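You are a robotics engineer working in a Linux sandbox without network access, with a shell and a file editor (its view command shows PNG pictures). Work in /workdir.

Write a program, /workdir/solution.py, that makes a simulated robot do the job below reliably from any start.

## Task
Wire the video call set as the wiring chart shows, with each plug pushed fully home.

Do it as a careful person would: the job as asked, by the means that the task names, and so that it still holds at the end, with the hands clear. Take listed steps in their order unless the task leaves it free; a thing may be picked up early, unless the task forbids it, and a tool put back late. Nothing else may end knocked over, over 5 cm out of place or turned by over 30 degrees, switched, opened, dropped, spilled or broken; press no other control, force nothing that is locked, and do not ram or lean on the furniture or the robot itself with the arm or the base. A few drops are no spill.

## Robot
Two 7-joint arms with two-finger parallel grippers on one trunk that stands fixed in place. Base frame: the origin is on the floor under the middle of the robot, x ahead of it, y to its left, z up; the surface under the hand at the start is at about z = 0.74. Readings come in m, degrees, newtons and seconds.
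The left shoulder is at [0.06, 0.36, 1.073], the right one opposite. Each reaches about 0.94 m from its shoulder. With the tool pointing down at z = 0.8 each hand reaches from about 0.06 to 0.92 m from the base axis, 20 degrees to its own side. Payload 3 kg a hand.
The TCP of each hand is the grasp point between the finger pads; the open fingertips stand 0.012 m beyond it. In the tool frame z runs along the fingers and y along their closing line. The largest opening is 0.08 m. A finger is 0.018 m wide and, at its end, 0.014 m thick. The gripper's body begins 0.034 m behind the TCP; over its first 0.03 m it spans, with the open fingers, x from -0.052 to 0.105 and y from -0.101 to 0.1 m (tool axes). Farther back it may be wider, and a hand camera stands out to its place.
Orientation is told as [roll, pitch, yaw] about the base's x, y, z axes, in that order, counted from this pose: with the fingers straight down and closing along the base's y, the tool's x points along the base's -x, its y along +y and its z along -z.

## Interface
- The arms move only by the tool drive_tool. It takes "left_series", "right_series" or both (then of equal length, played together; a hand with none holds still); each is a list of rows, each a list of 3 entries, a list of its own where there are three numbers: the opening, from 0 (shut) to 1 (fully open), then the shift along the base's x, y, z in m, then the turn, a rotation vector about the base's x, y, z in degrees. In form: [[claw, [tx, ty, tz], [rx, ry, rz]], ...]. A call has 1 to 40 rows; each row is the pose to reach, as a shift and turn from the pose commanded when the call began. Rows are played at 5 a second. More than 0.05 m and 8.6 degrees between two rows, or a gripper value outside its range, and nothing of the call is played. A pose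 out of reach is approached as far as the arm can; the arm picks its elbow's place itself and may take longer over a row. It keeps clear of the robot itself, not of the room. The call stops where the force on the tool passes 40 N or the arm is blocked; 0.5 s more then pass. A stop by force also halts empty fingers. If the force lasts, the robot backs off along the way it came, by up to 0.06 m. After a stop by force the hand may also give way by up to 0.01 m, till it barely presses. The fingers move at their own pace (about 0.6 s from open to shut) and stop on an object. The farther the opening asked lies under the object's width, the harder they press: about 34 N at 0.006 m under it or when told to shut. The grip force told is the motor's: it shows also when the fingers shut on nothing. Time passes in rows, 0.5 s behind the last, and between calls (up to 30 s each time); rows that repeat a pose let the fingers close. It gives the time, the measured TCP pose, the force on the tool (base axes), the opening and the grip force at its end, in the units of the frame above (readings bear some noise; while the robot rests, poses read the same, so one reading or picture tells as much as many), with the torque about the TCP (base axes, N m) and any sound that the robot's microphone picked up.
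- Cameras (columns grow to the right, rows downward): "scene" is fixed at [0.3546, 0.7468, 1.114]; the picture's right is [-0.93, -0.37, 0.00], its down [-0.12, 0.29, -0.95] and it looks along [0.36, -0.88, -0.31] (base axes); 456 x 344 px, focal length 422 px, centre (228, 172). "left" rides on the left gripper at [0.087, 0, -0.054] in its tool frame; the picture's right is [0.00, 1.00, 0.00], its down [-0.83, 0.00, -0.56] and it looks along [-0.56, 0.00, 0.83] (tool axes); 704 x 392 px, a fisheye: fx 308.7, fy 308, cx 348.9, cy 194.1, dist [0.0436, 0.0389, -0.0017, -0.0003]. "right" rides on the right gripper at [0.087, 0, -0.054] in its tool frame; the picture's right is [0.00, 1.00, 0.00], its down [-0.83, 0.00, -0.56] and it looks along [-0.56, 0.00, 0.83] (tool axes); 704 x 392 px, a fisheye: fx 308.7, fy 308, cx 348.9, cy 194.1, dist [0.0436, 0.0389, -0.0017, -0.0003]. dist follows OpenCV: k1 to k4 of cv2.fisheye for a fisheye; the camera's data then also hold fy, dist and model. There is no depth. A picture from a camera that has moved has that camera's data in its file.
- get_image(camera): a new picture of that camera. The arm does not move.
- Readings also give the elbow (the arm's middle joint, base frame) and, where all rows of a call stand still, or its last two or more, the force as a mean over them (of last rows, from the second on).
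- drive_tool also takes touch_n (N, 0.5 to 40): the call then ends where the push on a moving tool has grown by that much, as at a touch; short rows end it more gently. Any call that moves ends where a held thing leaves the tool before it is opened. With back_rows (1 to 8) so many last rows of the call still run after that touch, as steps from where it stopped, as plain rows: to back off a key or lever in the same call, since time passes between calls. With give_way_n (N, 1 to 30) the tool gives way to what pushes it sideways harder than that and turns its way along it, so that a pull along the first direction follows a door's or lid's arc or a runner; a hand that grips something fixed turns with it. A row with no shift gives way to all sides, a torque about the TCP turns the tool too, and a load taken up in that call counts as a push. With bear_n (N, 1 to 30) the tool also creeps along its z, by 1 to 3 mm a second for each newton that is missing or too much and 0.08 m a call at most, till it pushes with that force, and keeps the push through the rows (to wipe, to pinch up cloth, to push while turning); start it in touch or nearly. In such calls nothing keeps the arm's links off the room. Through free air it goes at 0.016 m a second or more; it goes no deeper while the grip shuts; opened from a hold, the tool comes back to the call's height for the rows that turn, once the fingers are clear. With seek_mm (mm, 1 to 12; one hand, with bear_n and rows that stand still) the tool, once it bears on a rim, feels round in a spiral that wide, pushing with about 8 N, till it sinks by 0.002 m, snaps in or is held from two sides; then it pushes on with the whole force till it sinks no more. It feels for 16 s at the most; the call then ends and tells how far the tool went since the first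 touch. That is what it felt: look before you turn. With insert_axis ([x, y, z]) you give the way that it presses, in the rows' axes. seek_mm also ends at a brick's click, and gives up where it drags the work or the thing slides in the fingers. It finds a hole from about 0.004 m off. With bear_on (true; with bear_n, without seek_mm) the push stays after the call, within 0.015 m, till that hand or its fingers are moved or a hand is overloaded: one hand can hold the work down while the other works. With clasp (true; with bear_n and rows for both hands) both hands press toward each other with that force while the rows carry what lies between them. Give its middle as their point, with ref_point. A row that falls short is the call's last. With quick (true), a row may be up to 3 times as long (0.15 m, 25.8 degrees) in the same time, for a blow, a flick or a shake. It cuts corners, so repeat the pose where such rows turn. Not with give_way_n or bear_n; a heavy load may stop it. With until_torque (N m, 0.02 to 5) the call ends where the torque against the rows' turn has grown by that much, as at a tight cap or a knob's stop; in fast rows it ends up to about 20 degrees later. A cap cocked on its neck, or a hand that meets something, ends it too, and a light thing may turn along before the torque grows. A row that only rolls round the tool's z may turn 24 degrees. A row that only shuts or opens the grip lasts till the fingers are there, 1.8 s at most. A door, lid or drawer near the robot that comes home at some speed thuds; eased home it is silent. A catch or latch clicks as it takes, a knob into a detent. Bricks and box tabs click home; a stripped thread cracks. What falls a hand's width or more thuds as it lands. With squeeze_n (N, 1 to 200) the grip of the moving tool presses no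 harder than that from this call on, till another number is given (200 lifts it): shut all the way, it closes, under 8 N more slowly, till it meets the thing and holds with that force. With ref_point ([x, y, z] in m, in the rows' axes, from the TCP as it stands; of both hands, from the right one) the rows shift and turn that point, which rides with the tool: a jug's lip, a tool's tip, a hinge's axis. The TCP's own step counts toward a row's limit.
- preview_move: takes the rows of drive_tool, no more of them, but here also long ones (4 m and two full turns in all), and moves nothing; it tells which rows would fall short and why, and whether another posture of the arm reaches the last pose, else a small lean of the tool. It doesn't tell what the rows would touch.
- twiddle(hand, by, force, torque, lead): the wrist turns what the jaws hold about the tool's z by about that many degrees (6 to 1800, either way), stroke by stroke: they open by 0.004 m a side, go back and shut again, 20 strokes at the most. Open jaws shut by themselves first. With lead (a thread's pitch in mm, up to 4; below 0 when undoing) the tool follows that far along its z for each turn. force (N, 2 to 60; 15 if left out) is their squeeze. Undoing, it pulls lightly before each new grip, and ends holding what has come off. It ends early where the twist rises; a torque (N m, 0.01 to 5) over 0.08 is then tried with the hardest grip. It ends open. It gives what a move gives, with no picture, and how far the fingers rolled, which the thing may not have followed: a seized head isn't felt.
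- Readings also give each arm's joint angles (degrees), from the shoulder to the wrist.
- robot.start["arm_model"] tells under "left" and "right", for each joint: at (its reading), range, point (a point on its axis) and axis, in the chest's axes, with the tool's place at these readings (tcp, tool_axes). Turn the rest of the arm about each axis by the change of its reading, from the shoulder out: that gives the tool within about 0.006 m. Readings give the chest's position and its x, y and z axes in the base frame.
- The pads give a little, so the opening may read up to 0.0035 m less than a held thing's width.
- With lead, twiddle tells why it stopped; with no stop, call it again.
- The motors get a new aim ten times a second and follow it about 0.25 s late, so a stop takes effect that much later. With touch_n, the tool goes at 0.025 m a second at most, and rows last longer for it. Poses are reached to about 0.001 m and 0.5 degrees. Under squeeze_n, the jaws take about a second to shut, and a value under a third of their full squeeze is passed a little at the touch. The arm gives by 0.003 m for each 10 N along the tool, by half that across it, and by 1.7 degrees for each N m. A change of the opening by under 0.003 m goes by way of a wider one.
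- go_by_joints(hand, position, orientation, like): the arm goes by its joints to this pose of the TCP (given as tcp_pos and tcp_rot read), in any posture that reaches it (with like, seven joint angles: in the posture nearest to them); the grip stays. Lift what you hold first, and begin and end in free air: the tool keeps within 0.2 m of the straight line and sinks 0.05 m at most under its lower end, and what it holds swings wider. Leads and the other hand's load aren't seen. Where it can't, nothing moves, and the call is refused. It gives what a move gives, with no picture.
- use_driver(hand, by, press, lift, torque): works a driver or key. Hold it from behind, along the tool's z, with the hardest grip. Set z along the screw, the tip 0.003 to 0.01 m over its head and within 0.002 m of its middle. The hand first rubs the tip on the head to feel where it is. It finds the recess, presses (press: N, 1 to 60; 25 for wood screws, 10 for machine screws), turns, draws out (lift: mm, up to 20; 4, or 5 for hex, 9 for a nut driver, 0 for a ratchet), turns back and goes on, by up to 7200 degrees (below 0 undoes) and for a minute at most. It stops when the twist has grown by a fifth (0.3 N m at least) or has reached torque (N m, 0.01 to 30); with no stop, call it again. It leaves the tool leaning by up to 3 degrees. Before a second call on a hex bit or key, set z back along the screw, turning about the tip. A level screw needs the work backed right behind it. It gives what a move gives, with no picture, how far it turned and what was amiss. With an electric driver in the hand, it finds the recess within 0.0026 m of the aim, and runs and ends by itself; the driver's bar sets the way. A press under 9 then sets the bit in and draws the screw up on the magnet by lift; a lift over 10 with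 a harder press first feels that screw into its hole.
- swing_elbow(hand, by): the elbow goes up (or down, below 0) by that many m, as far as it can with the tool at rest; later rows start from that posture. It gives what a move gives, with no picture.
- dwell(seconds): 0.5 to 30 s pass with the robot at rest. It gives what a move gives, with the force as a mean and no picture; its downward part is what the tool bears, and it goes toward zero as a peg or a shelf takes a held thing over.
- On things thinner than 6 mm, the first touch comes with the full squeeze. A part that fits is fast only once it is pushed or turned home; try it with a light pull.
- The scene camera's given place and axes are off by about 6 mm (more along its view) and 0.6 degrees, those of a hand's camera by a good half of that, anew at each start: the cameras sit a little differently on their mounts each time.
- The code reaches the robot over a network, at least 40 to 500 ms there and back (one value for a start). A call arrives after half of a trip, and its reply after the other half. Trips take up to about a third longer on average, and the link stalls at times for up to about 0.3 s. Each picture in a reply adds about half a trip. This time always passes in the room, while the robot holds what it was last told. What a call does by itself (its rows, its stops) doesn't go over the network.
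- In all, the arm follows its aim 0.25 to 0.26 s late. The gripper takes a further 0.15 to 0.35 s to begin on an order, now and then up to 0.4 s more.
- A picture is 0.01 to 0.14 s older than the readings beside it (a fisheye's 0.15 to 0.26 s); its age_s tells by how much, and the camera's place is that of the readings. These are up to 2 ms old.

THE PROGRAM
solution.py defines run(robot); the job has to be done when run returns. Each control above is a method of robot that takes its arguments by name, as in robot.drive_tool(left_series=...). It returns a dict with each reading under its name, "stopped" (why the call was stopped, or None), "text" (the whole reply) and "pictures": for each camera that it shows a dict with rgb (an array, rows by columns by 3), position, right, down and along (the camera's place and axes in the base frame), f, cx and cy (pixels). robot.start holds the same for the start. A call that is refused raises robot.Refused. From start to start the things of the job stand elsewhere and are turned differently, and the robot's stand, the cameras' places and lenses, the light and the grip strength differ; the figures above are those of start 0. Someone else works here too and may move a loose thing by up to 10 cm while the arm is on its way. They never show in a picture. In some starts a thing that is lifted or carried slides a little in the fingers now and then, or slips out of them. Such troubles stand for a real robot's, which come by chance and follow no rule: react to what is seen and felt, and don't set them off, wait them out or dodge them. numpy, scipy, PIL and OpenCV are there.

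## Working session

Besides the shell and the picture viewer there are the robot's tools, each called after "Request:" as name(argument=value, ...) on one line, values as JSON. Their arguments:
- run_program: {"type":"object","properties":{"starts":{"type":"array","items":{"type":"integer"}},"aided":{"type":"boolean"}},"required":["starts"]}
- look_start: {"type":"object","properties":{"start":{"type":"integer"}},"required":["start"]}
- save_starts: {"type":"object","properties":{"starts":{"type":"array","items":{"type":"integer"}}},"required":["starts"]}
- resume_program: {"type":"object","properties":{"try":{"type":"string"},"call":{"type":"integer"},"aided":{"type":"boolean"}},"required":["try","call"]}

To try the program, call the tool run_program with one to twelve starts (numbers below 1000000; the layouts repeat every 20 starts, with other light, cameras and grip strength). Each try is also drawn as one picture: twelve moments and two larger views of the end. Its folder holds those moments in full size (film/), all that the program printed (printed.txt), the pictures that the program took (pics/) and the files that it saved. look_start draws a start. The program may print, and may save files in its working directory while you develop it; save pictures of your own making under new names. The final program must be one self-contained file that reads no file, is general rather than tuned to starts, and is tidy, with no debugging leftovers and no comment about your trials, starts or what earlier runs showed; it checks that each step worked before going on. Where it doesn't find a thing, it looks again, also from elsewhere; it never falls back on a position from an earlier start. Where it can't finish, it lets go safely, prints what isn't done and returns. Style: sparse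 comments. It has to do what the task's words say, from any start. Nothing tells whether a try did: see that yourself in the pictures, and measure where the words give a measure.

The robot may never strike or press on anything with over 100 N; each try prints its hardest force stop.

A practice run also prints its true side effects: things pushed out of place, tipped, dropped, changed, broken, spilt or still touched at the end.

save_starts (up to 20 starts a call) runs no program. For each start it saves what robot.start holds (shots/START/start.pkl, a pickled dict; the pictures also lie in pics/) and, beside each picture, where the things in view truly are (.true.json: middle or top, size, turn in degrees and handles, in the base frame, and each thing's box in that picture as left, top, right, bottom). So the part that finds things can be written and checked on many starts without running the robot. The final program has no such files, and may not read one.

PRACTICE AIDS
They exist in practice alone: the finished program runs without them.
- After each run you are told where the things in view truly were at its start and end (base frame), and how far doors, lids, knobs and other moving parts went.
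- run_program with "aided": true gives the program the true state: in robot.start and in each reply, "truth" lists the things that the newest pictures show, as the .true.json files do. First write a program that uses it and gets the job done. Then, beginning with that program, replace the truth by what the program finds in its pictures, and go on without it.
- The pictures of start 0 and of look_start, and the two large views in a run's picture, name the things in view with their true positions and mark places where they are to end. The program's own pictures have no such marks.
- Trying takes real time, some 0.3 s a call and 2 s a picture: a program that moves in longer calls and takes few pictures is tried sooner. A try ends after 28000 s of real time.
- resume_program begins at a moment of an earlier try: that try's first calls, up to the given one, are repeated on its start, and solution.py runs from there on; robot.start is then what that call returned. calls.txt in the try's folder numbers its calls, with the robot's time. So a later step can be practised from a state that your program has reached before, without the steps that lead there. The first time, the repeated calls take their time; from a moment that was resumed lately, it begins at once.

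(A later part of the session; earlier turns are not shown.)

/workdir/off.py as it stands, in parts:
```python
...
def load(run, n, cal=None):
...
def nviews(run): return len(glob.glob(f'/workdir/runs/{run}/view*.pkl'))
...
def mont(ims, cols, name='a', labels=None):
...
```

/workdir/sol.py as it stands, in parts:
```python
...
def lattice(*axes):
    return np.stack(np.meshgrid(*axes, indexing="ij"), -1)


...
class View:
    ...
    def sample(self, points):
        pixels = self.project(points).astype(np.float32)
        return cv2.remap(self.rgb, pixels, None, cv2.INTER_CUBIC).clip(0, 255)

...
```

```bash
cd /workdir && cat src/b_calib.py src/c_sight.py
```

```text
def router_foot(view):
    """The middle of the blue router's lower front edge, if it is in view."""
    red, green, blue = np.moveaxis(cv2.GaussianBlur(view.rgb, (0, 0), 1), -1, 0)
    labels, count = ndimage.label((blue > 1.15 * red + 4) & (blue > 1.2 * green + 2))
    sizes = np.bincount(labels.ravel())[1:]
    for label in np.argsort(-sizes)[:min(count, 4)]:
        points = view.on_table(np.argwhere(labels == label + 1)[:, ::-1])
        near = np.percentile(points[:, 0], 1)
        edge = points[points[:, 0] < near + 0.015, 1]
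        if sizes[label] > 300 and 0.4 < near < 1.0 and 0.06 < np.ptp(edge) < 0.13:
            return np.array([near, (edge.min() + edge.max()) / 2, 0.0])
    return None


def socket_pattern(socket, points):
    y, z = points[..., 1], points[..., 2]
    outside = np.maximum(abs(y) - socket.width / 2, abs(z) - socket.height / 2)
    if socket.round:
        outside = np.hypot(y, z) - socket.width / 2
    shade = np.interp(outside, [-0.0001, 0.0001, 0.0006, 0.0008], [0.1, 0.5, 0.5, socket.shade])
    return shade.astype(np.float32)


def face_patch(half_y, half_z, step):
    return lattice([0.0], span(half_y, step), span(half_z, step))[0]


def align_with_hub(view, bench):
    """Shift and turn the bench frame onto the hub's row of sockets."""
    strip = face_patch(0.125, 0.008, 0.001)
    pattern = np.min([socket_pattern(s, strip - [0, s.y, 0])
                      for name, s in SOCKETS.items() if name.startswith("hub")], axis=0)
    pattern = cv2.GaussianBlur(pattern, (0, 0), 1.0)
    patch = face_patch(0.19, 0.028, 0.001)
    best = (0.6, None, None)
    for yaw in span(10, 2):
        for depth in np.arange(-0.13, 0.04, 0.003):
            points = patch @ turn([yaw, 0, 0]).T + [depth, 0, SOCKET_Z]
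            scores = cv2.matchTemplate(view.sample(points).mean(2), pattern, cv2.TM_CCOEFF_NORMED)
            i, j = np.unravel_index(scores.argmax(), scores.shape)
            if scores[i, j] > best[0]:
                best = (scores[i, j], yaw, points[i + len(pattern) // 2, j + pattern.shape[1] // 2])
    if best[1] is None:
        return False
    bench.origin = bench.origin + bench.axes @ (best[2] - [0, 0, SOCKET_Z])
    bench.yaw += best[1]
    return True


def socket_pixel(view, name, place, reach):
    """Where the socket shows in the view, searched within reach of its supposed place."""
    sight = place - view.eye
    distance = np.linalg.norm(sight)
    if distance > 0.3 or sight[0] < 0.55 * distance or not view.shows(place, 0.005):
        return None
    socket, step = SOCKETS[name], 0.0002
    half = np.array([socket.width, socket.height]) / 2 + 0.003
    pattern = cv2.GaussianBlur(socket_pattern(socket, face_patch(*half, step)), (0, 0), 2)
    image = view.sample(place + face_patch(*(half + reach), step)).mean(2)
    scores = cv2.matchTemplate(image, pattern, cv2.TM_CCOEFF_NORMED)
    peak = np.array(np.unravel_index(scores.argmax(), scores.shape))
    shift = (peak - (np.array(scores.shape) - 1) / 2) * step
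    if scores.max() < 0.65 or abs(shift).max() > reach - 2 * step:
        return None
    return view.project(place + np.r_[0.0, shift])


def adjust(rig, views, reach):
    """Fit both camera mounts, the bench frame and each device's place to the sockets seen."""
    bench = rig.bench
    devices = sorted({name.split()[0] for name in SOCKETS} - {"hub"})
    sightings = []
    for view in views:
        view.place()
        found = {name: socket_pixel(view, name, place, reach) for name, place in bench.sockets.items()}
        found = {name: pixel for name, pixel in found.items() if pixel is not None}
        if found:
            sightings.append((view, found))

    def misfit(x):
        rig.left.mount, rig.right.mount = x[:6].copy(), x[6:12].copy()
        bench.origin, bench.yaw = x[12:15].copy(), np.degrees(x[15])
        shifts = dict(zip(devices, x[16:].reshape(-1, 2)), hub=(0, 0))
        for name, socket in SOCKETS.items():
            dx, dy = shifts[name.split()[0]]
            bench.sockets[name] = np.array([dx, socket.y + dy, SOCKET_Z])
        errors = []
        for view, found in sightings:
            view.place()
            errors.append((view.project([bench.sockets[n] for n in found]) - list(found.values())).ravel())
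        return np.concatenate(errors + [x[:12] * 25, x[16:] * 300])

    start = np.r_[rig.left.mount, rig.right.mount, bench.origin, np.radians(bench.yaw), np.zeros(2 * len(devices))]
    fit = least_squares(misfit, start, loss="soft_l1", f_scale=0.4, x_scale=0.001, max_nfev=60)
    error = np.median(abs(misfit(fit.x)))
    return error, Counter(name for _, found in sightings for name in found)


def find_devices(rig):
    views = [View(hand, rig.robot.start["pictures"][hand.name]) for hand in rig.hands[::-1]]
    for x, y in ((0.52, 0.25), (0.62, 0.35), (0.42, 0.35), (0.52, 0.45), (None, None)):
        for view in views:
            foot = router_foot(view)
            if foot is not None:
                middle = (SOCKETS["router NET 1"].y + SOCKETS["router NET 2"].y) / 2
                rig.bench.origin = rig.bench.origin + foot - [0, middle, 0]
                return
        if x is None:
            raise Setback("the devices were not found")
        rig.drive({hand: [([x, hand.side * y, 0.36], [0, 0, 0])] for hand in rig.hands})
        views = [hand.look() for hand in rig.hands[::-1]]


def rest_pose(hand):
    return [-0.2, hand.side * 0.45, 0.28], [0, 0, 0]


def calibrate(rig):
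    """Find the sockets and, from several views of them, how the cameras sit on the hands."""
    find_devices(rig)
    views = []
    for hand in rig.hands:
        side = hand.side
        rig.drive({rig.other(hand): [rest_pose(rig.other(hand))],
                   hand: [([-0.19, side * 0.15, 0.2], [0, 0, -15])]})
        for x, y in ((-0.14, 0.03), (-0.17, 0.08), (-0.17, -0.03)):
            hand.move(([x, side * y, 0.11], [0, 0, -32]))
            view = hand.look()
            if views or align_with_hub(view, rig.bench):
                views.append(view)
                break
        else:
            raise Setback("the hub's sockets were not found")
        poses = [([-0.11, -0.04 * side, 0.11], [28 * side, -15 * side, -27]),
                 ([-0.08, 0.03 * side, 0.17], [0, 0, -8]),
                 ([-0.07, 0.04 * side, 0.11], [0, 0, -42]),
                 ([-0.11, 0.08 * side, 0.11], [-35 * side, 15 * side, -27]),
                 ([-0.08, 0.24 * side, 0.10], [0, 0, -32]),
                 ([-0.08, 0.35 * side, 0.10], [0, 0, -32])]
        for pose in poses:
            hand.move(pose)
            views.append(hand.look())
    adjust(rig, views, 0.012)
    for shift in (0.03, -0.03, None):
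        error, counts = adjust(rig, views, 0.004)
        missing = [name for pair in CHART.values() for name in pair if not counts[name]]
        if not missing and error < 0.8:
            return
        if shift is None:
            raise Setback("the sockets could not be measured")
        for name in missing:
            hand = rig.left if SOCKETS[name].y > 0 else rig.right
            hand.move(([-0.07, SOCKETS[name].y + shift, 0.08], [0, 0, -32]))
            views.append(hand.look())
        adjust(rig, views, 0.012)


# Typical looks against the table's wood: logarithms of brightness, red/green and green/blue.
LOOKS = {
    "grey": [(-1.35, -0.10, -0.15), (-0.85, -0.22, -0.32), (-0.50, -0.18, -0.26), (-0.15, -0.21, -0.28),
             (0.20, -0.20, -0.26), (0.63, -0.22, -0.28)],
    "green": [(-0.13, -0.90, 0.19), (-0.65, -0.65, 0.25), (-0.15, -0.55, 0.10)],
    "red": [(-0.27, 0.75, -0.22), (-0.75, 0.75, -0.10), (-0.05, 0.50, -0.25)],
    "yellow": [(0.08, -0.03, 0.90), (-0.40, 0.05, 0.90), (0.30, -0.17, 0.45)],
    "table": [(0.0, 0.0, 0.0), (-0.45, 0.06, 0.08), (-0.08, -0.22, 0.04), (0.20, -0.06, -0.07)],
}
SHADING = np.array([[1 / 3, 1, 0], [1 / 3, -1, 1], [1 / 3, 0, -1]], np.float32)


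def colour_scores(view):
    """For each pixel and lead, from -1 (surely something else) to 1 (surely that colour)."""
    looks = np.log(view.rgb + 5) @ SHADING
    height, width = looks.shape[:2]
    ground = view.on_table(lattice(np.arange(height), np.arange(width))[..., ::-1])
    seen = view.shows(ground, 0.0005)
    table = seen & (ground[..., 0] < 0) & view.bench.holds(ground, 0.005)
    if table.sum() < 2000:
        raise Setback("too little of the table is in view")
    looks -= np.median(looks[table], axis=0)
    wood = (table & (abs(looks) < [0.7, 0.1, 0.1]).all(-1)).astype(np.float32)
    sums = cv2.blur(cv2.blur(np.dstack([looks * wood[..., None], wood]), (61, 61)), (61, 61))
    looks -= sums[..., :3] / (sums[..., 3:] + 0.02)
    distances = np.stack([np.min([np.linalg.norm((looks - np.float32(look)) * np.float32([0.55, 1, 1]), axis=-1)
                                  for look in samples], axis=0) for samples in LOOKS.values()], -1)
    ranked = np.sort(distances, -1)
    rival = np.where(distances == ranked[..., :1], ranked[..., 1:2], ranked[..., :1])
    scores = dict(zip(LOOKS, np.moveaxis(2.5 * (rival - distances) / (rival + distances), -1, 0)))
    scores["black"] = np.minimum(scores["grey"], 8 * (0.15 - looks[..., 0]) * seen)
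    scores["white"] = np.minimum(scores["grey"], 8 * (0.25 + looks[..., 0]))
    return np.dstack([scores[colour] for colour in COLOURS]).clip(-1, 1)


class Plug:
    """A plug's pose: the middle of its body, with its own x toward the metal tip."""

    def __init__(self, colour, place, axes, score=0.0):
        self.colour, self.place, self.axes, self.score = colour, np.asarray(place, float), axes, score
        self.shape = SHAPES[colour]

    @property
    def yaw(self):
        return np.degrees(np.arctan2(self.axes[1, 0], self.axes[0, 0]))

    def point(self, local):
        return self.place + np.asarray(local) @ self.axes.T

    def moved(self, change):
        """This plug shifted along its own axes, then turned about them."""
        return Plug(self.colour, self.point(change[:3]), self.axes @ turn(change[3:]))

    def within(self, place, angles):
        """This plug's pose as told from a hand in the given pose."""
        return Plug(self.colour, (self.place - place) @ turn(angles), turn(angles).T @ self.axes)

    def carried(self, place, angles):
        return Plug(self.colour, place + turn(angles) @ self.place, turn(angles) @ self.axes)

    def outlines(self, view):
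        return [hull(view.project(self.point(solid))) for solid in plug_solids(self.shape)]


@lru_cache
def plug_solids(shape):
    """Corners of the body and of the boot behind it, in the plug's own axes."""
    angle = np.radians(np.arange(11.25, 360, 22.5))
    ring = np.stack([0 * angle, np.cos(angle), np.sin(angle)], -1)
    core = (ring if shape.round else np.sign(ring)) * (np.array([0, shape.width, shape.height]) / 2 - 0.0018)
    body = [core + ring * radius + [end * (BODY / 2 - inset), 0, 0]
            for end in (1, -1) for radius, inset in ((0.0019, 0.0012), (0.0007, 0.0))]
    boot = [ring * 0.004 - [BODY / 2, 0, 0], ring * 0.0028 - [BODY / 2 + BOOT, 0, 0]]
    return np.concatenate(body), np.concatenate(boot)


def hull(pixels):
    return cv2.convexHull(pixels.astype(np.float32))[:, 0]


def sum_within(row_sums, outline):
    sides = np.roll(outline, -1, 0) - outline
    points = outline[:, None] + sides[:, None] * np.linspace(1 / 32, 31 / 32, 16)[:, None]
    values = ndimage.map_coordinates(row_sums, [points[..., 1], points[..., 0] - 0.5], order=1, mode="nearest")
    return values.mean(1) @ sides[:, 1]


W = [0.6, 1, 0.25]
def fit_plug(guess, views, doubt):
    """Move the guess, by about as much as the doubt allows, till its outline fills the colour in all views."""
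    index = COLOURS.index(guess.colour)
    evidence = []
    for view in views:
        own = view.scores[..., index]
        weight = np.where(own > 0, 1.0, np.where(view.scores.max(-1) > 0, W[0], W[1]))
        area = sum(map(cv2.contourArea, guess.outlines(view)))
        evidence.append((view, np.cumsum(own * weight, 1), area))

    def filled(plug, power):
        total = 0.0
        for view, sums, area in evidence:
            body, boot = plug.outlines(view)
            shared, both = cv2.intersectConvexConvex(body, boot)
            twice = sum_within(sums, hull(both)) if shared > 0 else 0.0
            total += (sum_within(sums, body) + sum_within(sums, boot) - twice) / area ** power
        return total

    best = minimize(lambda x: W[2] * x @ x - filled(guess.moved(x * doubt), 0.5), np.zeros(6),
                    method="BFGS", options={"eps": 0.003, "maxiter": 30})
    plug = guess.moved(best.x * doubt)
    plug.score = filled(plug, 1) / len(views)
    return plug


class TableMap:
    """What lies where on the table, seen from straight above."""

    step = 0.0015

    def __init__(self, views):
        bench, step = views[0].bench, self.step
        self.points = lattice(np.arange(bench.front, 0.02, step), np.arange(bench.right, bench.left, step),
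                              [0.005])[:, :, 0]
        self.colours = np.zeros(self.points.shape[:2] + (len(COLOURS),), np.float32)
        nearest = np.full(self.points.shape[:2], np.inf)
        for view in views:
            distance = np.linalg.norm(self.points - view.eye, axis=-1)
            better = view.shows(self.points) & (distance < np.minimum(nearest, 2.6 * view.eye[2]))
            pixels = view.project(self.points).astype(np.float32)
            self.colours[better] = cv2.remap(view.scores, pixels, None, cv2.INTER_LINEAR)[better] / 2 + 0.5
            nearest[better] = distance[better]
        self.seen = np.isfinite(nearest)
        self.colours[self.points[..., 0] > -0.005] *= [0, 1, 1, 1, 0]
        self.colours[~bench.holds(self.points, 0.003)] = 0

    def read(self, layer, points):
        cells = (np.asarray(points)[..., :2] - self.points[0, 0, :2]) / self.step
        return ndimage.map_coordinates(layer, np.moveaxis(cells, -1, 0), order=0, mode="nearest")

    def layer(self, colour):
        return self.colours[..., COLOURS.index(colour)]

    def plugs(self, colour):
        """The likeliest plugs of a lead, best first."""
        shape, layer = SHAPES[colour], np.ascontiguousarray(self.layer(colour))
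        patch = lattice(span(0.026, self.step), span(0.026, self.step), [0.0])[:, :, 0]
        yaws, scores = np.arange(0, 180, 7.5), []
        for yaw in yaws:
            along, across, _ = np.moveaxis(abs(patch @ turn([yaw, 0, 0])), -1, 0)
            outside = np.maximum(along - BODY / 2, across - shape.width / 2)
            body, rim = outside < 0, (outside > 0.003) & (outside < 0.007) & (across > 0.005)
            scores.append(cv2.filter2D(layer, -1, body / body.sum() - 0.6 * rim / rim.sum()))
        best, found = np.max(scores, 0), []
        while len(found) < 4 and best.max() > 0.5:
            i, j = np.unravel_index(best.argmax(), best.shape)
            yaw = yaws[np.argmax([score[i, j] for score in scores])]
            place = at_height(self.points[i, j], shape.height / 2)
            ways = [Plug(colour, place, turn([yaw + flip, 0, 0]), best[i, j]) for flip in (0, 180)]
            found.append(max(ways, key=self.tail_share))
            best[np.linalg.norm(self.points - place, axis=-1) < 0.03] = 0
        return found

    def tail_share(self, plug):
        """How much of the stretch behind the plug shows its boot and cable."""
        back, spread = np.moveaxis(lattice(np.arange(0.003, 0.036, 0.001), span(0.4, 0.04)), -1, 0)
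        fan = np.stack([-BODY / 2 - back, spread * (back + 0.003), 0 * back], -1)
        return self.read(self.layer(plug.colour), plug.point(fan)).max(1).mean()

    def heights(self, colour, plugged):
        """Roughly how high the other leads, and all that rises to a socket, stand."""
        heights = np.zeros(self.seen.shape)
        for other in COLOURS:
            there = self.layer(other) > 0.6
            if other != colour:
                thick = ndimage.binary_dilation(ndimage.distance_transform_edt(there) > 3.4, iterations=4)
                heights = np.max([heights, CABLE * there, 0.013 * thick], axis=0)
            for name in plugged.intersection(CHART[other]):
                rising = there & (np.hypot(self.points[..., 0], self.points[..., 1] - SOCKETS[name].y) < 0.12)
                heights[ndimage.binary_dilation(rising, iterations=4)] = 0.03
        return heights

    def cable(self, plug, length):
        """Places and yaws along the cable, from the plug's boot backward."""
        layer = np.maximum(self.layer(plug.colour), 0.3 * self.colours.max(-1))
        place, yaw = plug.point([-BODY / 2 - BOOT, 0, 0]), plug.yaw
        ahead = lattice(-np.arange(0.002, 0.018, 0.001), span(0.002, 0.001), [0.0])
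        trace = []
        for _ in range(int(length / 0.005)):
            share, yaw = max((self.read(layer, place + ahead @ turn([yaw + bend, 0, 0]).T).mean() - abs(bend) / 600,
                              yaw + bend) for bend in span(28, 4))
            if share < 0.25:
                break
            place = at_height(place - 0.005 * heading(yaw), CABLE / 2)
            trace.append((place, yaw))
        return trace


def measure_table(bench, views):
    """Find the table's front and side edges as the sharpest steps in brightness."""
    def edge(view, points, steps):
        profile = np.median(np.log(view.sample(points).mean(-1) + 20), axis=1)
        change = abs(ndimage.gaussian_filter1d(profile, 2, order=1))
        return steps[np.argmax(change * ndimage.minimum_filter1d(view.shows(points).mean(1) > 0.7, 9))]

    outward, backward = np.arange(0.46, 0.8, 0.002), -np.arange(0.2, 0.5, 0.002)
    bench.left, bench.right = [
        edge(view, lattice([-0.2, -0.17, -0.14, -0.11, -0.08], side * outward, [0.0])[:, :, 0].swapaxes(0, 1),
             side * outward) for view, side in zip(views, (1, -1))]
    bench.front = min(edge(view, lattice(backward, view.eye[1] + span(0.2, 0.01), [0.0])[:, :, 0], backward)
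                      for view in views)
```

```bash
cd /workdir && cat src/d_grasp.py src/e_job.py src/dev.py
```

```text
Grasp = namedtuple("Grasp", "cost kind place angles width")
HOLD_BACK = 0.003
PLAY = 0.009


def seated(bench, colour, name):
    return Plug(colour, bench.sockets[name] - [BODY / 2, 0, 0], np.eye(3))


def lean_at(socket):
    """How far the hand has to lean back to clear the devices with the plug home."""
    place = socket + [-BODY / 2 - HOLD_BACK, 0, 0.009]
    return next((lean for lean in (-12, -15, -18) if clearance(place, [0, 0, lean], 0.03) > 0.004), -21)


def plan_grasps(plug, table, heights, lean):
    """Ways to take hold of a plug. Only the kind "inserting" is fit to push it into a socket."""
    shape = plug.shape
    deepest = max(plug.place[2] - shape.height / 2 - 0.002, 0.0)
    highest = deepest + (shape.height / 2 - 0.0008 if shape.round else shape.height - 0.0045)
    holds = []
    for back in (HOLD_BACK, 0.007, -0.002):
        place = plug.point([-back, 0, 0])
        extra = 40 * abs(back - HOLD_BACK)
        if lean is not None and back > 0:
            holds.append((extra, "inserting", place, plug.yaw, lean, shape.width, deepest, highest))
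        holds += [(2 + extra, "body", place, plug.yaw + flip, 0, shape.width, deepest, highest) for flip in (0, 180)]
    for count, (place, yaw) in enumerate(table.cable(plug, 0.15)[2:]):
        holds += [(3.5 + 0.08 * count, "cable", place, yaw + flip, 0, CABLE, 0.0, 0.0021) for flip in (0, 180)]

    grasps = []
    for cost, kind, place, yaw, pitch, width, lowest, limit in holds:
        yaw, reach = wrap(yaw), (width + PLAY) / 2 + 0.014
        axes = turn([yaw, 0, 0])
        spine = place + lattice(span(0.011, 0.001), [0.0], [0.0]) @ axes.T
        if table.read(table.layer(plug.colour), spine).mean() < 0.8:
            continue
        sole = lattice(span(0.01, 0.001), np.arange(width / 2 + 0.001, reach + 0.001, 0.001), [0.0])
        under = np.array([table.read(heights, place + sole * [1, side, 1] @ axes.T).ravel() for side in (1, -1)])
        floor = max(np.percentile(under, 93, axis=1).max() - 0.001, lowest)
        corners = lattice([-0.009, 0.009], [-reach, reach], [0.0]).reshape(-1, 3)
        for roll, rise in product((0, 3, -3, 6, -6, 9, -9), (0.0, 0.0015, 0.003)):
            angles = np.array([yaw, roll, pitch], float)
            tips = floor + rise + 0.0008 - (corners @ turn(angles).T)[:, 2].min()
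            down = turn(angles) @ [0, 0, -1.0]
            z = tips - 0.012 * down[2]
            tcp = at_height(place - axes[:, 1] * (z - place[2]) * np.tan(np.radians(roll)), z)
            if tips <= limit and clearance(tcp, angles, width + PLAY) > 0.002:
                awkward = 150 * (tips - lowest) + abs(roll) / 20 + 2 * (under > 0).mean() + max(abs(yaw) - 100, 0) / 25
                grasps.append(Grasp(cost + awkward, kind, tcp, angles, width))
                break
    return grasps


def free_spot(plug, goal, yaw, table, heights, bench, anchor):
    """A clear place near the goal to lay the plug, within reach of its lead's fixed end if it has one."""
    spots = at_height(goal, 0) + lattice(span(0.12, 0.01), span(0.12, 0.01), [0.0]).reshape(-1, 3)
    spots = spots[bench.holds(spots, 0.055) & (spots[:, 0] < -0.115)]
    around = lattice(np.arange(-0.04, 0.03, 0.002), span(0.038, 0.002), [0.0]).reshape(-1, 3) @ turn([yaw, 0, 0]).T
    cost = np.linalg.norm(spots - goal, axis=-1) + 400 * table.read(heights, spots[:, None] + around).mean(1)
    if anchor is not None:
        cost += 20 * (np.linalg.norm(spots - anchor + [0.08, 0, 0], axis=-1) - (LEAD - 0.06)).clip(0)
    return at_height(spots[cost.argmin()], plug.place[2])


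Task = namedtuple("Task", "plug socket")


class Job:
    """Sort the leads to their sides, plug in the hub ends, then the far ends, and check them all."""

    def __init__(self, robot):
        self.rig = Rig(robot)
        self.bench = self.rig.bench
        self.plugged, self.checked = set(), set()
        self.tries, self.misses = Counter(), Counter()

    def hand_for(self, *places):
        def stretch(hand):
            shoulder = (hand.shoulder - self.bench.origin) @ self.bench.axes
            return max(np.linalg.norm(place - shoulder) for place in places)
        return min(self.rig.hands, key=stretch)

    def send(self, hand, place, angles):
        """Bring an empty hand to a pose, with the other one out of its way."""
        idle = self.rig.other(hand)
        if np.linalg.norm(idle.place - rest_pose(idle)[0]) > 0.02:
            idle.travel(*rest_pose(idle))
        hand.opening = OPENING
        hand.travel(place, angles)

    def survey(self):
        self.rig.drive({hand: hand.route([-0.13, hand.side * 0.28, 0.28], [0, 0, 20], 0.1) for hand in self.rig.hands})
        for hand in self.rig.hands:
            hand.raise_elbow()
        views = [hand.look() for hand in self.rig.hands]
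        if not np.isfinite(self.bench.front):
            measure_table(self.bench, views)
        return TableMap(views)

    def loose_plugs(self, table, colour):
        taken = [self.bench.sockets[name] for name in CHART[colour] if name in self.plugged]
        plugs = [plug for plug in table.plugs(colour) if plug.score > 0.66
                 and not any(np.linalg.norm((plug.place - socket)[:2]) < 0.04 for socket in taken)]
        return plugs[:2 - len(taken)]

    def grasps(self, task, table):
        plug = task.plug
        lean = lean_at(self.bench.sockets[task.socket]) if task.socket else None
        grasps = plan_grasps(plug, table, table.heights(plug.colour, self.plugged), lean)
        grasps = [g._replace(cost=g.cost + 1.5 * self.misses[plug.colour, task.socket, g.kind]) for g in grasps]
        return sorted(grasps, key=lambda grasp: grasp.cost)

    def next_task(self, table):
        """The most useful thing to do now; a task without a socket draws a lead over to its own side."""
        ranked = []
        for colour, (inner, outer) in CHART.items():
            side = np.sign(SOCKETS[outer].y)
            plugs = sorted(self.loose_plugs(table, colour), key=lambda plug: side * plug.place[1])
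            if len(plugs) == 2 and side * plugs[0].place[1] < -0.04 and side * plugs[1].place[1] < 0.49 \
                    and self.tries[colour, None] < 4:
                task, rank = Task(plugs[1], None), 0
            elif plugs and inner not in self.plugged:
                task, rank = Task(plugs[0], inner), 40 - 40 * abs(SOCKETS[inner].y) + 8 * (2 - len(plugs))
            elif plugs:
                task, rank = Task(plugs[-1], outer), 50 + 20 * abs(SOCKETS[outer].y)
            else:
                continue
            if self.tries[colour, task.socket] < 12:
                effort = min([grasp.cost for grasp in self.grasps(task, table)] + [7])
                ranked.append((rank + effort + 2 * max(self.tries[colour, task.socket] - 1, 0), task))
        return min(ranked, key=lambda entry: entry[0])[1] if ranked else None

    def perform(self, task, overview):
        colour = task.plug.colour
        self.tries[colour, task.socket] += 1
        hand = self.hand_for(task.plug.place, self.bench.sockets[task.socket or CHART[colour][1]])
        self.send(hand, [min(task.plug.place[0] + 0.03, -0.05), task.plug.place[1], 0.12], [0, 0, 0])
        above = hand.look()
        table = TableMap([above])
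        near = [plug for plug in table.plugs(colour) if np.linalg.norm(plug.place - task.plug.place) < 0.025]
        if not near or near[0].score < task.plug.score - 0.25:
            raise Setback("the plug is no longer where it was seen")
        plug = fit_plug(near[0], [above], [0.005, 0.005, 0.0012, 10, 4])
        task = Task(plug, task.socket)
        for grasp in self.grasps(task, table)[:8]:
            if grasp.cost < 8 and hand.reaches((grasp.place + [0, 0, 0.05], grasp.angles), (grasp.place, grasp.angles)):
                break
        else:
            return self.rake(hand, plug)
        try:
            plug = self.take(hand, plug, grasp, above)
            if grasp.kind == "inserting":
                self.insert(hand, plug, task.socket)
            else:
                self.shift(hand, Task(plug, task.socket), overview)
        except Setback:
            self.misses[colour, task.socket, grasp.kind] += 1
            raise

    def rake(self, hand, plug):
        """Draw a plug that cannot be gripped away from the devices with the shut fingertips."""
        angles = [0, 0, -24]
        x, y = min(plug.place[0] + plug.shape.width / 2 + 0.008, -0.017), plug.place[1]
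        hand.opening = 0.0
        hand.travel([x, y, 0.05], angles)
        touched = not hand.move(([x, y, 0.0165], angles), touch_n=3, step=0.004)
        z = hand.place[2]
        if z < 0.037:
            end = [max(x - 0.075, self.bench.front + 0.07), y, z]
            hand.move((end, angles), step=0.005, **({"bear_n": 4} if touched else {"touch_n": 6}))
        hand.move((at_height(hand.place, 0.08), angles))

    def take(self, hand, plug, grasp, above):
        """Grip the plug after a last look; return where it lies."""
        hand.opening = grasp.width + PLAY
        hand.travel(grasp.place + [0, 0, 0.05], grasp.angles)
        close = hand.look()
        place, angles = grasp.place, grasp.angles
        if grasp.kind != "cable":
            exact = fit_plug(plug, [above, close], [0.003, 0.003, 0.002, 5, 4])
            if exact.score < plug.score - 0.35:
                raise Setback("the plug is no longer where it was seen")
            place = place + (exact.place - plug.place) * [1, 1, 0]
            angles = angles + [wrap(exact.yaw - plug.yaw), 0, 0]
            plug = exact
        hand.settle(place + [0, 0, 0.028], angles, 0.001)
        hand.move((place, angles), touch_n=4, step=0.005)
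        if hand.place[2] > place[2] + 0.003:
            raise Setback("the fingers met something beside the plug")
        hand.grip(0.0)
        if not grasp.width - 0.0032 < hand.gap < grasp.width + 0.001:
            raise Setback("the fingers did not close on the plug alone")
        return plug

    def shift(self, hand, task, table):
        """Lay the held lead's plug where it is easy to grip, or at its own end of the table."""
        plug, bench = task.plug, self.bench
        fixed = [bench.sockets[name] for name in CHART[plug.colour] if name in self.plugged]
        if task.socket:
            wish = [-0.17, bench.sockets[task.socket][1], 0] - plug.place
            goal, yaw = plug.place + wish.clip(-0.06, 0.06), plug.yaw - np.clip(plug.yaw / 3, -50, 50)
        elif SOCKETS[CHART[plug.colour][1]].y > 0:
            goal, yaw = np.array([min(plug.place[0], -0.12), bench.left - 0.06, 0]), 80
        else:
            goal, yaw = np.array([min(plug.place[0], -0.12), bench.right + 0.06, 0]), -80
        spot = free_spot(plug, goal, yaw, table, table.heights(plug.colour, self.plugged), bench, (fixed or [None])[0])
        twist = np.clip(wrap(yaw - plug.yaw), -60, 60)
        place = spot + turn([twist, 0, 0]) @ (hand.place - plug.place)
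        angles = [np.clip(hand.angles[0] + twist, -115, 115), 0, 0]
        hand.travel(at_height(place, 0.04), angles, height=0.055, step=0.025)
        hand.move((at_height(place, 0.017), angles), touch_n=3, step=0.005)

    def insert(self, hand, plug, name):
        shape, socket = plug.shape, self.bench.sockets[name]
        held = plug.within(hand.place, hand.angles)
        held = Plug(plug.colour, held.place * [1, 0, 1], turn([0, 0, angles_of(held.axes)[2]]))
        inward = 0.04 * np.sign(socket[1]) * (not name.startswith("hub"))
        for offset in ([0, 0, 0], [0, 0, 0.002], [0, 0, -0.002]):
            hand.travel([-0.095, socket[1] - inward, 0.045], [0, 0, 0], height=0.055, step=0.025)
            view = hand.look()
            seen = fit_plug(held.carried(hand.place, hand.angles), [view], [0.003, 0.0007, 0.003, 2, 8])
            held = seen.within(hand.place, hand.angles)
            angles = angles_of(held.axes.T) * [1, 0, 1]
            home = socket - turn(angles) @ held.point([BODY / 2, 0, 0])
            if seen.score < 0.3 or angles[2] < -32 or clearance(home, angles, shape.width + PLAY) < 0.001:
                raise Setback("the plug has slid in the fingers")
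            mouth = home + offset - [shape.tip + 0.005, 0, 0]
            if not hand.move((mouth - [0.02, 0, -0.004], angles), (mouth - [0.01, 0, 0], angles), (mouth, angles), step=0.02):
                raise Setback("the plug did not get to the socket")
            hand.settle(mouth, angles)
            snaps = self.rig.heard["snap"]
            hand.press(bear_n=18, seek_mm=4)
            if self.rig.heard["snap"] > snaps and hand.place[0] > home[0] - 0.005:
                self.plugged.add(name)
                return
            hand.move(([mouth[0] - 0.01, *hand.place[1:]], hand.angles), step=0.005)
        raise Setback("the plug would not go in")

    def let_go(self, hand):
        """Set down whatever still hangs in the fingers, open them a little and lift clear."""
        if hand.opening == 0 and hand.gap > 0.001:
            if hand.place[2] > 0.028 and not self.at_socket(hand):
                place = np.r_[min(hand.place[0], -0.15), hand.place[1], 0.05]
                angles = [hand.angles[0], 0, -10]
                hand.move((place, angles), step=0.02)
                hand.move((at_height(place, 0.017), angles), touch_n=3, step=0.005)
            hand.grip(hand.gap + 0.008)
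        if hand.place[2] < 0.07:
            hand.move((at_height(hand.place, 0.085), hand.angles), step=0.02)

    def at_socket(self, hand):
        return any(np.linalg.norm(hand.place - self.bench.sockets[name] + [0.02, 0, -0.009]) < 0.015
                   for name in self.plugged)

    def inspect(self):
        """Look at each plugged socket; strike off those whose plug is not there or not home."""
        for name in sorted(self.plugged, key=lambda name: SOCKETS[name].y):
            colour = next(colour for colour in CHART if name in CHART[colour])
            home = seated(self.bench, colour, name)
            hand = self.hand_for(home.place)
            self.send(hand, [-0.045, home.place[1], 0.09], [0, 0, 0])
            plug = fit_plug(home, [hand.look()], [0.004, 0.0005, 0.0003, 1, 1])
            if plug.score > 0.4 and plug.place[0] > home.place[0] - 0.003:
                self.checked.add(name)
            else:
                self.plugged.discard(name)

    def work(self):
        calibrate(self.rig)
        for _ in range(45):
            pops = self.rig.heard["pop"]
            if len(self.plugged) < 2 * len(CHART):
                table = self.survey()
                task = self.next_task(table)
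                if task is None:
                    return
                self.checked.clear()
                try:
                    self.perform(task, table)
                except Setback as setback:
                    print(f"{task.plug.colour} lead: {setback}")
                for hand in self.rig.hands:
                    self.let_go(hand)
            if len(self.plugged) == 2 * len(CHART) or self.rig.heard["pop"] > pops:
                self.inspect()
            if len(self.checked) == 2 * len(CHART):
                return

    def finish(self):
        for hand in self.rig.hands:
            self.let_go(hand)
            hand.travel(*rest_pose(hand))
        missing = [f"{colour} lead at {name}" for colour in CHART for name in CHART[colour] if name not in self.plugged]
        print("Not done: " + ", ".join(missing) if missing else "All five leads are wired as the chart shows.")


def run(robot):
    job = Job(robot)
    try:
        job.work()
    except (Setback, robot.Refused) as trouble:
        print(f"Stopped: {trouble}")
    job.finish()


import pickle as _pickle, time as _time
np.set_printoptions(precision=4, suppress=True, linewidth=220)
_D = {'n': 0, 'calls': 0, 'truth': [], 't0': _time.time()}
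def log(*a):
    with open('log.txt', 'a') as f: print(*a, file=f)
_look = Hand.look
def _look2(self):
    r = self.rig.robot.get_image(camera=self.name)
    v = View(self, r['pictures'][self.name])
    _D['n'] += 1; v.n = _D['n']; v.truth = _D['truth'] = r.get('truth', [])
    p = dict(r['pictures'][self.name]); p['rgb'] = cv2.imencode('.png', p['rgb'])[1]
    _pickle.dump(dict(name=self.name, pic=p, tool=v.tool, mount=self.mount, bench=dict(vars(self.bench)), truth=v.truth), open('view%03d.pkl' % v.n, 'wb'))
    log('  . view', v.n, self.name)
    return v
Hand.look = _look2
_play = Rig.play
def _play2(self, paths, **o):
    ok = _play(self, paths, **o); L = self.reply
    extra = {k: v for k, v in L.items() if not k.startswith(('left_', 'right_', 'left joints', 'right joints', 'chest', 'text', 'time', 'truth', 'pic', 'stopped', 'hardest', 'stops'))}
    for h, poses in paths.items():
        log('  .', L['time_s'], h.name[0], h.place, h.angles.round(1), 'err', ((h.read('tcp_pos') - poses[-1][0]) * 1e3).round(1), 'F', L[h.name + '_ft_force'], 'gap', h.gap, 'J', np.round(L[h.name + '_joint angles']).astype(int), o or '', '' if ok else 'NOTOK', (L['stopped'] or '')[:110], extra or '')
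    return ok
Rig.play = _play2
_adjust = adjust
def adjust(rig, views, reach):
    r = _adjust(rig, views, reach)
    log('adjust', round(r[0], 3), rig.bench.origin, round(rig.bench.yaw, 3), 'mounts', rig.left.mount, rig.right.mount, 'counts', [r[1][n] for n in SOCKETS], 'maxshift', max(abs(p[:2] - [0, SOCKETS[n].y]).max() for n, p in rig.bench.sockets.items()).round(4))
    return r
def _true(bench, truth):
    out = []
    for t in truth:
        if 'plug' in t['name']:
            out.append((t['name'].split()[0], (np.array(t['centre']) - bench.origin) @ bench.axes, wrap(t['yaw'] + 90 - bench.yaw), t.get('tilt')))
    return out
def _s(p): return f"{p.colour} {p.place} yaw {p.yaw:.0f} pitch {angles_of(p.axes)[2]:.1f} sc {p.score:.2f}"
_fit = fit_plug
def fit_plug(guess, views, doubt):
    p = _fit(guess, views, doubt); e = ''
    mid = p.point([(p.shape.tip - BOOT) / 2, 0, 0])
    T = [t for t in _true(views[-1].bench, views[-1].truth) if t[0] == p.colour]
    if T:
        t = min(T, key=lambda t: np.linalg.norm(t[1] - mid))
        e = f"TRUEERR {((mid - t[1]) @ turn([p.yaw, 0, 0]) * 1e3).round(1)} yaw {wrap(2 * (p.yaw - t[2])) / 2:.0f} tilt {t[3]}"
    log('  fit', [v.n for v in views], _s(p), 'moved', ((p.place - guess.place) @ guess.axes * 1e3).round(1), angles_of(guess.axes.T @ p.axes).round(1), e)
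    _pickle.dump((p.colour, guess.place, guess.axes, p.place, p.axes, doubt, [v.n for v in views]), open('fit%03d.pkl' % views[-1].n, 'wb'))
    return p
def _wrap(cls, name, before=None, after=None):
    f = getattr(cls, name)
    def g(self, *a, **k):
        if before: log(before(self, *a, **k))
        try: r = f(self, *a, **k)
        except Setback as e:
            if name == 'perform': log('SETBACK', str(e)[:150])
            raise
        if after: log(after(self, r, *a, **k))
        return r
    setattr(cls, name, g)
_wrap(Job, 'perform', lambda s, t, *a: f"TASK t={s.rig.reply['time_s']} real={_time.time() - _D['t0']:.0f} view {_D['n']} {t.socket} {_s(t.plug)}", lambda s, r, t, *a: f"END {len(s.plugged)}")
_wrap(Job, 'take', lambda s, h, p, g, *a: f"GRASP {h.name} {g.kind} cost {g.cost:.2f} {g.place} {g.angles.round(0)}", lambda s, r, h, p, g, *a: f"  gap {p.colour} {g.kind} {(h.gap - g.width) * 1e3:.1f} force {h.read('grasp_force')}")
_wrap(Job, 'rake', lambda s, h, p: f"RAKE {h.name}")
_wrap(Job, 'inspect', lambda s: "INSPECT", lambda s, r: f"INSPECTED {len(s.checked)} {len(s.plugged)}")
_wrap(Hand, 'raise_elbow', None, lambda s, r: f"  . elbow {s.name} {s.read('joint angles').round()} {s.read('elbow')} {s.place}")
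_wrap(Hand, 'reaches', None, lambda s, r, *a: f"  . reaches {r}")
```

```bash
cd /workdir && cat off.py brief.sh surv.py gr.py fits.py e3.py; ls runs; ls runs/* | head -60; nproc
```

```text
import pickle, glob, types, numpy as np, cv2, os
os.system('cat /workdir/src/[a-z]_*.py > /workdir/sol.py')
from sol import *
np.set_printoptions(precision=4, suppress=True, linewidth=220)
def load(run, n, cal=None):
    d = pickle.load(open(f'/workdir/runs/{run}/view{n:03d}.pkl','rb'))
    c = d if cal is None else pickle.load(open(f'/workdir/runs/{run}/view{cal:03d}.pkl','rb'))
    b = Bench(); b.__dict__.update(c['bench'])
    if b.front is None or not np.isfinite(b.front): b.front, b.left, b.right = -.308, .587, -.603
    h = types.SimpleNamespace(bench=b, mount=c['mount'], name=d['name'], side=1 if d['name']=='left' else -1, base_pose=lambda: d['tool'])
    p = dict(d['pic']); p['rgb'] = cv2.imdecode(p['rgb'], 1)
    v = View(h, p); v.truth = d['truth']; v.n = n; v.tag = d.get('tag')
    return v
def nviews(run): return len(glob.glob(f'/workdir/runs/{run}/view*.pkl'))
def raw(v): return np.ascontiguousarray(v.rgb[::-1, ::-1]).astype(np.uint8)
def mont(ims, cols, name='a', labels=None):
    H = max(i.shape[0] for i in ims); W = max(i.shape[1] for i in ims)
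    out = np.zeros(((len(ims)+cols-1)//cols*(H+2), cols*(W+2), 3), np.uint8)
    for k, im in enumerate(ims):
        im = np.ascontiguousarray(np.clip(im, 0, 255).astype(np.uint8))
        if im.ndim == 2: im = np.dstack([im]*3)
        if labels: cv2.putText(im, str(labels[k]), (3, 12), 0, .4, (255, 0, 255), 1)
        r, c = divmod(k, cols); out[r*(H+2):r*(H+2)+im.shape[0], c*(W+2):c*(W+2)+im.shape[1]] = im
    cv2.imwrite(f'/workdir/v/{name}.png', out[..., ::-1])
def true_plugs(v):
    out=[]
    b=v.hand.bench
    for t in v.truth:
        if 'plug' in t['name']:
            c=t['name'].split()[0]
            out.append((c,(np.array(t['centre'])-b.origin)@b.axes, wrap(t['yaw']+90-b.yaw), t))
    return out

PAL=np.array([[0,0,0],[0,200,0],[255,0,0],[255,220,0],[255,255,255]],float)
def paint(c):
    return c@PAL+(1-c.sum(-1,keepdims=True)).clip(0,1)*np.array([90,110,160])
def drawplug(im,v,p,k=1,col=(255,0,255),off=(0,0)):
    for o in p.outlines(v): cv2.polylines(im,[(((o+.5-off)*k-.5)*16).astype(np.int32)],True,col,1,cv2.LINE_AA,4)
def crop(v,p,half=50,k=3,others=()):
    c=np.round(v.project(p.place)).astype(int)-half
    M=np.float32([[1,0,-c[0]],[0,1,-c[1]]])
    out=[]
    for src in (v.rgb,paint(v.scores/2+.5).astype(np.float32)):
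        im=cv2.resize(cv2.warpAffine(src,M,(2*half,2*half)),None,fx=k,fy=k,interpolation=cv2.INTER_CUBIC).clip(0,255).astype(np.uint8)
        for q in others: drawplug(im,v,q,k,(0,255,255),c)
        drawplug(im,v,p,k,off=c); out.append(im[::-1,::-1])
    return out
def tplug(c,p,yaw):
    return Plug(c,p+heading(yaw)*(BOOT-SHAPES[c].tip)/2,turn([yaw,0,0]))
#!/bin/bash
grep -v "^  \. " /workdir/runs/$1/log.txt | grep -v -E "^(adjust|END)" | sed -E 's/  +/ /g; s/([0-9]\.[0-9]{3})[0-9]/\1/g' | cut -c1-200
from off import *
import sys
run=sys.argv[1]; N=nviews(run); ims=[]; lab=[]
sel=[int(x) for x in sys.argv[2].split(',')] if len(sys.argv)>2 else None
res=float(sys.argv[3]) if len(sys.argv)>3 else .0028
n=15
while n<N:
    d=pickle.load(open(f'runs/{run}/view{n:03d}.pkl','rb'))
    if d['tool'][0][2]>1.0 and d['name']=='left' and (sel is None or sel[0]<=n<=sel[-1]):
        row=[]
        for k,ys in ((n,np.arange(.63,0,-res)),(n+1,np.arange(0,-.64,-res))):
            v=load(run,k); row.append(v.sample(lattice(np.arange(.03,-.34,-res),ys,[.004])[:,:,0]))
        ims.append(np.hstack(row)); lab.append(n)
    n+=1
mont(ims,max(1,int(1400/ims[0].shape[1])),labels=lab)
from off import *
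import sys,re
ims=[];lab=[]
for a in sys.argv[1:]:
    run,ns=a.split(':'); log=open(f'runs/{run}/log.txt').read()
    for n in map(int,ns.split(',')):
        c,gp,ga,pp,pa,doubt,vs=pickle.load(open(f'runs/{run}/fit{n:03d}.pkl','rb'))
        v=load(run,n); m=TableMap([v]); p=Plug(c,pp,pa)
        pre=log[:log.index(f'. view {n} ')]; plugged=set(re.findall(r'PLUGGED (.*)',pre))
        H=m.heights(c,plugged); G=sorted(plan_grasps(p,m,H,-12),key=lambda g:g.cost)
        ctr=p.point([-.03,0,0]); res=.0007; h=130
        P=at_height(ctr,.005)-lattice(span(h*res,res),span(h*res,res),[0])[:,:,0]
        A=v.sample(P).astype(np.uint8); B=(paint(np.dstack([m.read(m.layer(k),P) for k in COLOURS])).clip(0,255)*.7+(m.read(H,P)>.001)[...,None]*np.array([0,0,70])+(m.read(H,P)>.006)[...,None]*np.array([70,0,0])).astype(np.uint8)
        px=lambda q:np.round((ctr-q)[...,1::-1]/res+h).astype(np.int32)
        for im in (A,B):
            for q,_ in m.cable(p,.15): cv2.circle(im,tuple(px(q).tolist()),0,(0,255,255))
            cv2.line(im,tuple(px(p.place).tolist()),tuple(px(p.point([.016,0,0])).tolist()),(255,0,255))
            for g in G[:1]:
                for s in (1,-1):
                    w=(g.width+PLAY)/2; cv2.polylines(im,[px(g.place+np.array([[-.009,s*w,0],[.009,s*w,0],[.009,s*(w+.014),0],[-.009,s*(w+.014),0]])@turn(g.angles).T)],True,(255,0,255))
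        ims+=[A,B]; lab+=[f'{run[9:]}/{n} {c}',f'{G[0].kind} {G[0].cost:.1f}' if G else 'none']
mont(ims,6,labels=lab)
from off import *
import sys
ims=[];lab=[]
for a in sys.argv[1:]:
    run,ns=a.split(':')
    for n in map(int,ns.split(',')):
        c,gp,ga,pp,pa,doubt,vs=pickle.load(open(f'runs/{run}/fit{n:03d}.pkl','rb'))
        v=load(run,n); ims+=crop(v,Plug(c,pp,pa),65,2,[Plug(c,gp,ga)]); lab+=[f'{run[-2:]}/{n}','']
mont(ims,6,labels=lab)
from off import *
import sol,sys
data=[]
for run in sys.argv[1].split(','):
  for f in sorted(glob.glob(f'runs/{run}*/fit*.pkl')):
    c,gp,ga,pp,pa,doubt,vs=pickle.load(open(f,'rb'))
    if .0006<doubt[1]<.0011:
        v=load(f.split('/')[1],vs[0]); T=[(p,y,t) for k,p,y,t in true_plugs(v) if k==c]
        if not T: continue
        p,y,t=min(T,key=lambda a:np.linalg.norm(a[0]-gp)); A=turn([wrap(2*y)/2,0,90-t['tilt']])
        data.append((v,Plug(c,p+A[:,0]*(BOOT-SHAPES[c].tip)/2,A),Plug(c,gp,ga)))
def test(w,D,noise):
    if w: sol.W[:]=w
    rng=np.random.default_rng(0); E={}
    for v,q,g in data:
        g=g.moved(rng.uniform(-1,1,6)*[.004,0,.004,0,0,10]*noise)
        f=fit_plug(g,[v],D) if D else g; tip=[BODY/2+q.shape.tip,0,0]
        E.setdefault(q.colour,[]).append(np.r_[(f.point(tip)-q.point(tip))@q.axes*1e3,angles_of(q.axes.T@f.axes)[2]][[0,2,3]].tolist()+[f.score])
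    print(w,noise,' '.join(f"{c[0]} {np.mean(E[c],0)[:3].round(1)}±{np.std(E[c],0)[:3].round(1)} {np.min(E[c],0)[3]:.1f}" for c in COLOURS).replace('  ',' '))
D=[.003,.0007,.003,2,4,8]
if __name__=='__main__':
    exec(sys.argv[2])
002_start0
003_start0
003_start20
004_start0
005_start0
006_start0
006_start20
007_start1
007_start15
007_start16
007_start18
007_start4
007_start5
007_start6
007_start8
008_start0
008_start1
008_start4
009_start4
runs/002_start0:
calls.txt
film
film.png
out.pkl
pics
printed.txt
solution.py

runs/003_start0:
cal.pkl
calls.txt
film
film.png
out.pkl
pics
printed.txt
solution.py

runs/003_start20:
cal.pkl
calls.txt
film
film.png
out.pkl
pics
printed.txt
solution.py

runs/004_start0:
calls.txt
film
film.png
out.pkl
pics
printed.txt
solution.py

runs/005_start0:
calls.txt
film
film.png
out.pkl
pics
printed.txt
solution.py

runs/006_start0:
calls.txt
film
film.png
log.txt
out.pkl
pics
printed.txt
solution.py

runs/006_start20:
calls.txt
film
2
```

```bash
cd /workdir && cat > l1.py <<'E'
from off import *
ims=[];lab=[]
res=.002
for run in ['008_start0','007_start1','007_start4','007_start5','007_start6','007_start8','007_start15','007_start16','007_start18']:
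    N=nviews(run)
    for n in range(15,N):
        d=pickle.load(open(f'runs/{run}/view{n:03d}.pkl','rb'))
        if d['tool'][0][2]>1.0 and d['name']=='left':
            row=[]
            for k,ys in ((n,np.arange(.63,0,-res)),(n+1,np.arange(0,-.64,-res))):
                v=load(run,k); row.append(v.sample(lattice(np.arange(.03,-.36,-res),ys,[.004])[:,:,0]))
            ims.append(np.hstack(row)); lab.append(f'{run} {n}'); break
mont(ims,2,labels=lab)
E
python3 l1.py; ./brief.sh 008_start1 | grep -E "TASK|GRASP|RAKE|SETBACK" | cut -c1-130
```

```text
TASK t=66.3 real=435 view 16 None green [-0.159 0.352 0.006 ] yaw 90 pitch 0.0 sc 0.96
GRASP left body cost 2.12 [-0.16 0.349 0.012] [89. 0. 0.]
TASK t=104.8 real=485 view 20 None red [-0.011 -0.48 0.006] yaw -90 pitch 0.0 sc 0.93
GRASP right body cost 2.12 [-0.008 -0.476 0.012] [-88. 0. 0.]
TASK t=142.3 real=535 view 24 None yellow [-0.177 -0.369 0.006] yaw -98 pitch 0.0 sc 0.98
GRASP right body cost 2.12 [-0.176 -0.364 0.012] [-98. 0. 0.]
TASK t=182.6 real=582 view 28 None black [-0.093 0.42 0.006 ] yaw 90 pitch 0.0 sc 0.95
GRASP left body cost 2.72 [-0.095 0.416 0.015] [90. -3. 0.]
TASK t=221.6 real=628 view 32 None white [-0.197 -0.276 0.006] yaw -90 pitch 0.0 sc 0.92
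GRASP right body cost 2.84 [-0.196 -0.273 0.016] [-87. 0. 0.]
TASK t=264.4 real=678 view 36 hub DC white [-0.221 -0.021 0.006] yaw 82 pitch 0.0 sc 0.85
GRASP right inserting cost 0.40 [-0.221 -0.026 0.014] [ 86. 0. -12.]
TASK t=320.5 real=752 view 41 hub VIDEO black [-0.086 -0.018 0.006] yaw -83 pitch 0.0 sc 0.95
GRASP left inserting cost 1.16 [-0.088 -0.016 0.017] [-84. 6. -12.]
TASK t=375.4 real=844 view 46 hub NET yellow [-0.128 -0.027 0.006] yaw 82 pitch 0.0 sc 0.97
GRASP right inserting cost 0.40 [-0.128 -0.033 0.014] [ 80. 0. -12.]
TASK t=421.4 real=905 view 51 hub SOUND green [-0.165 0.012 0.006 ] yaw -90 pitch 0.0 sc 0.93
GRASP left inserting cost 0.40 [-0.166 0.013 0.014] [-89. 0. -12.]
TASK t=468.5 real=967 view 56 hub USB 2 red [-0.027 -0.034 0.006 ] yaw 75 pitch 0.0 sc 0.97
RAKE right
TASK t=493.4 real=1000 view 59 hub USB 2 red [-0.048 -0.033 0.006 ] yaw 90 pitch 0.0 sc 0.99
GRASP right inserting cost 1.48 [-0.050 -0.036 0.018] [ 90. -9. -12.]
SETBACK stopped in row 9 (right hand): the held thing left the tool; the commanded pose is now the measured one
TASK t=528.8 real=1042 view 63 hub USB 2 red [-0.039 -0.028 0.006 ] yaw 82 pitch 0.0 sc 0.98
GRASP right body cost 2.84 [-0.041 -0.032 0.015] [82. -6. 0.]
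TASK t=565.5 real=1093 view 67 hub USB 2 red [-0.120 -0.031 0.006 ] yaw 60 pitch 0.0 sc 0.97
GRASP right inserting cost 1.90 [-0.122 -0.036 0.014] [ 62. 0. -12.]
TASK t=607.6 real=1148 view 72 camera USB red [-0.125 -0.483 0.006] yaw -75 pitch 0.0 sc 0.98
GRASP right inserting cost 0.54 [-0.126 -0.478 0.015 ] [-79. 0. -18.]
TASK t=653.2 real=1208 view 77 speakerphone IN green [-0.168 0.471 0.006 ] yaw 82 pitch 0.0 sc 0.94
GRASP left inserting cost 0.40 [-0.170 0.467 0.014] [ 81. 0. -12.]
TASK t=695.3 real=1260 view 82 router NET 1 yellow [-0.186 -0.457 0.006] yaw -83 pitch 0.0 sc 0.98
GRASP right inserting cost 0.40 [-0.186 -0.453 0.014] [-79. 0. -12.]
TASK t=740.9 real=1314 view 87 monitor VIDEO black [-0.117 0.526 0.006 ] yaw 75 pitch 0.0 sc 0.93
GRASP left inserting cost 0.40 [-0.119 0.521 0.014] [ 75. 0. -12.]
TASK t=781.6 real=1364 view 92 power DC white [-0.245 -0.463 0.006] yaw -75 pitch 0.0 sc 0.96
GRASP right inserting cost 0.40 [-0.245 -0.459 0.014] [-77. 0. -12.]
```

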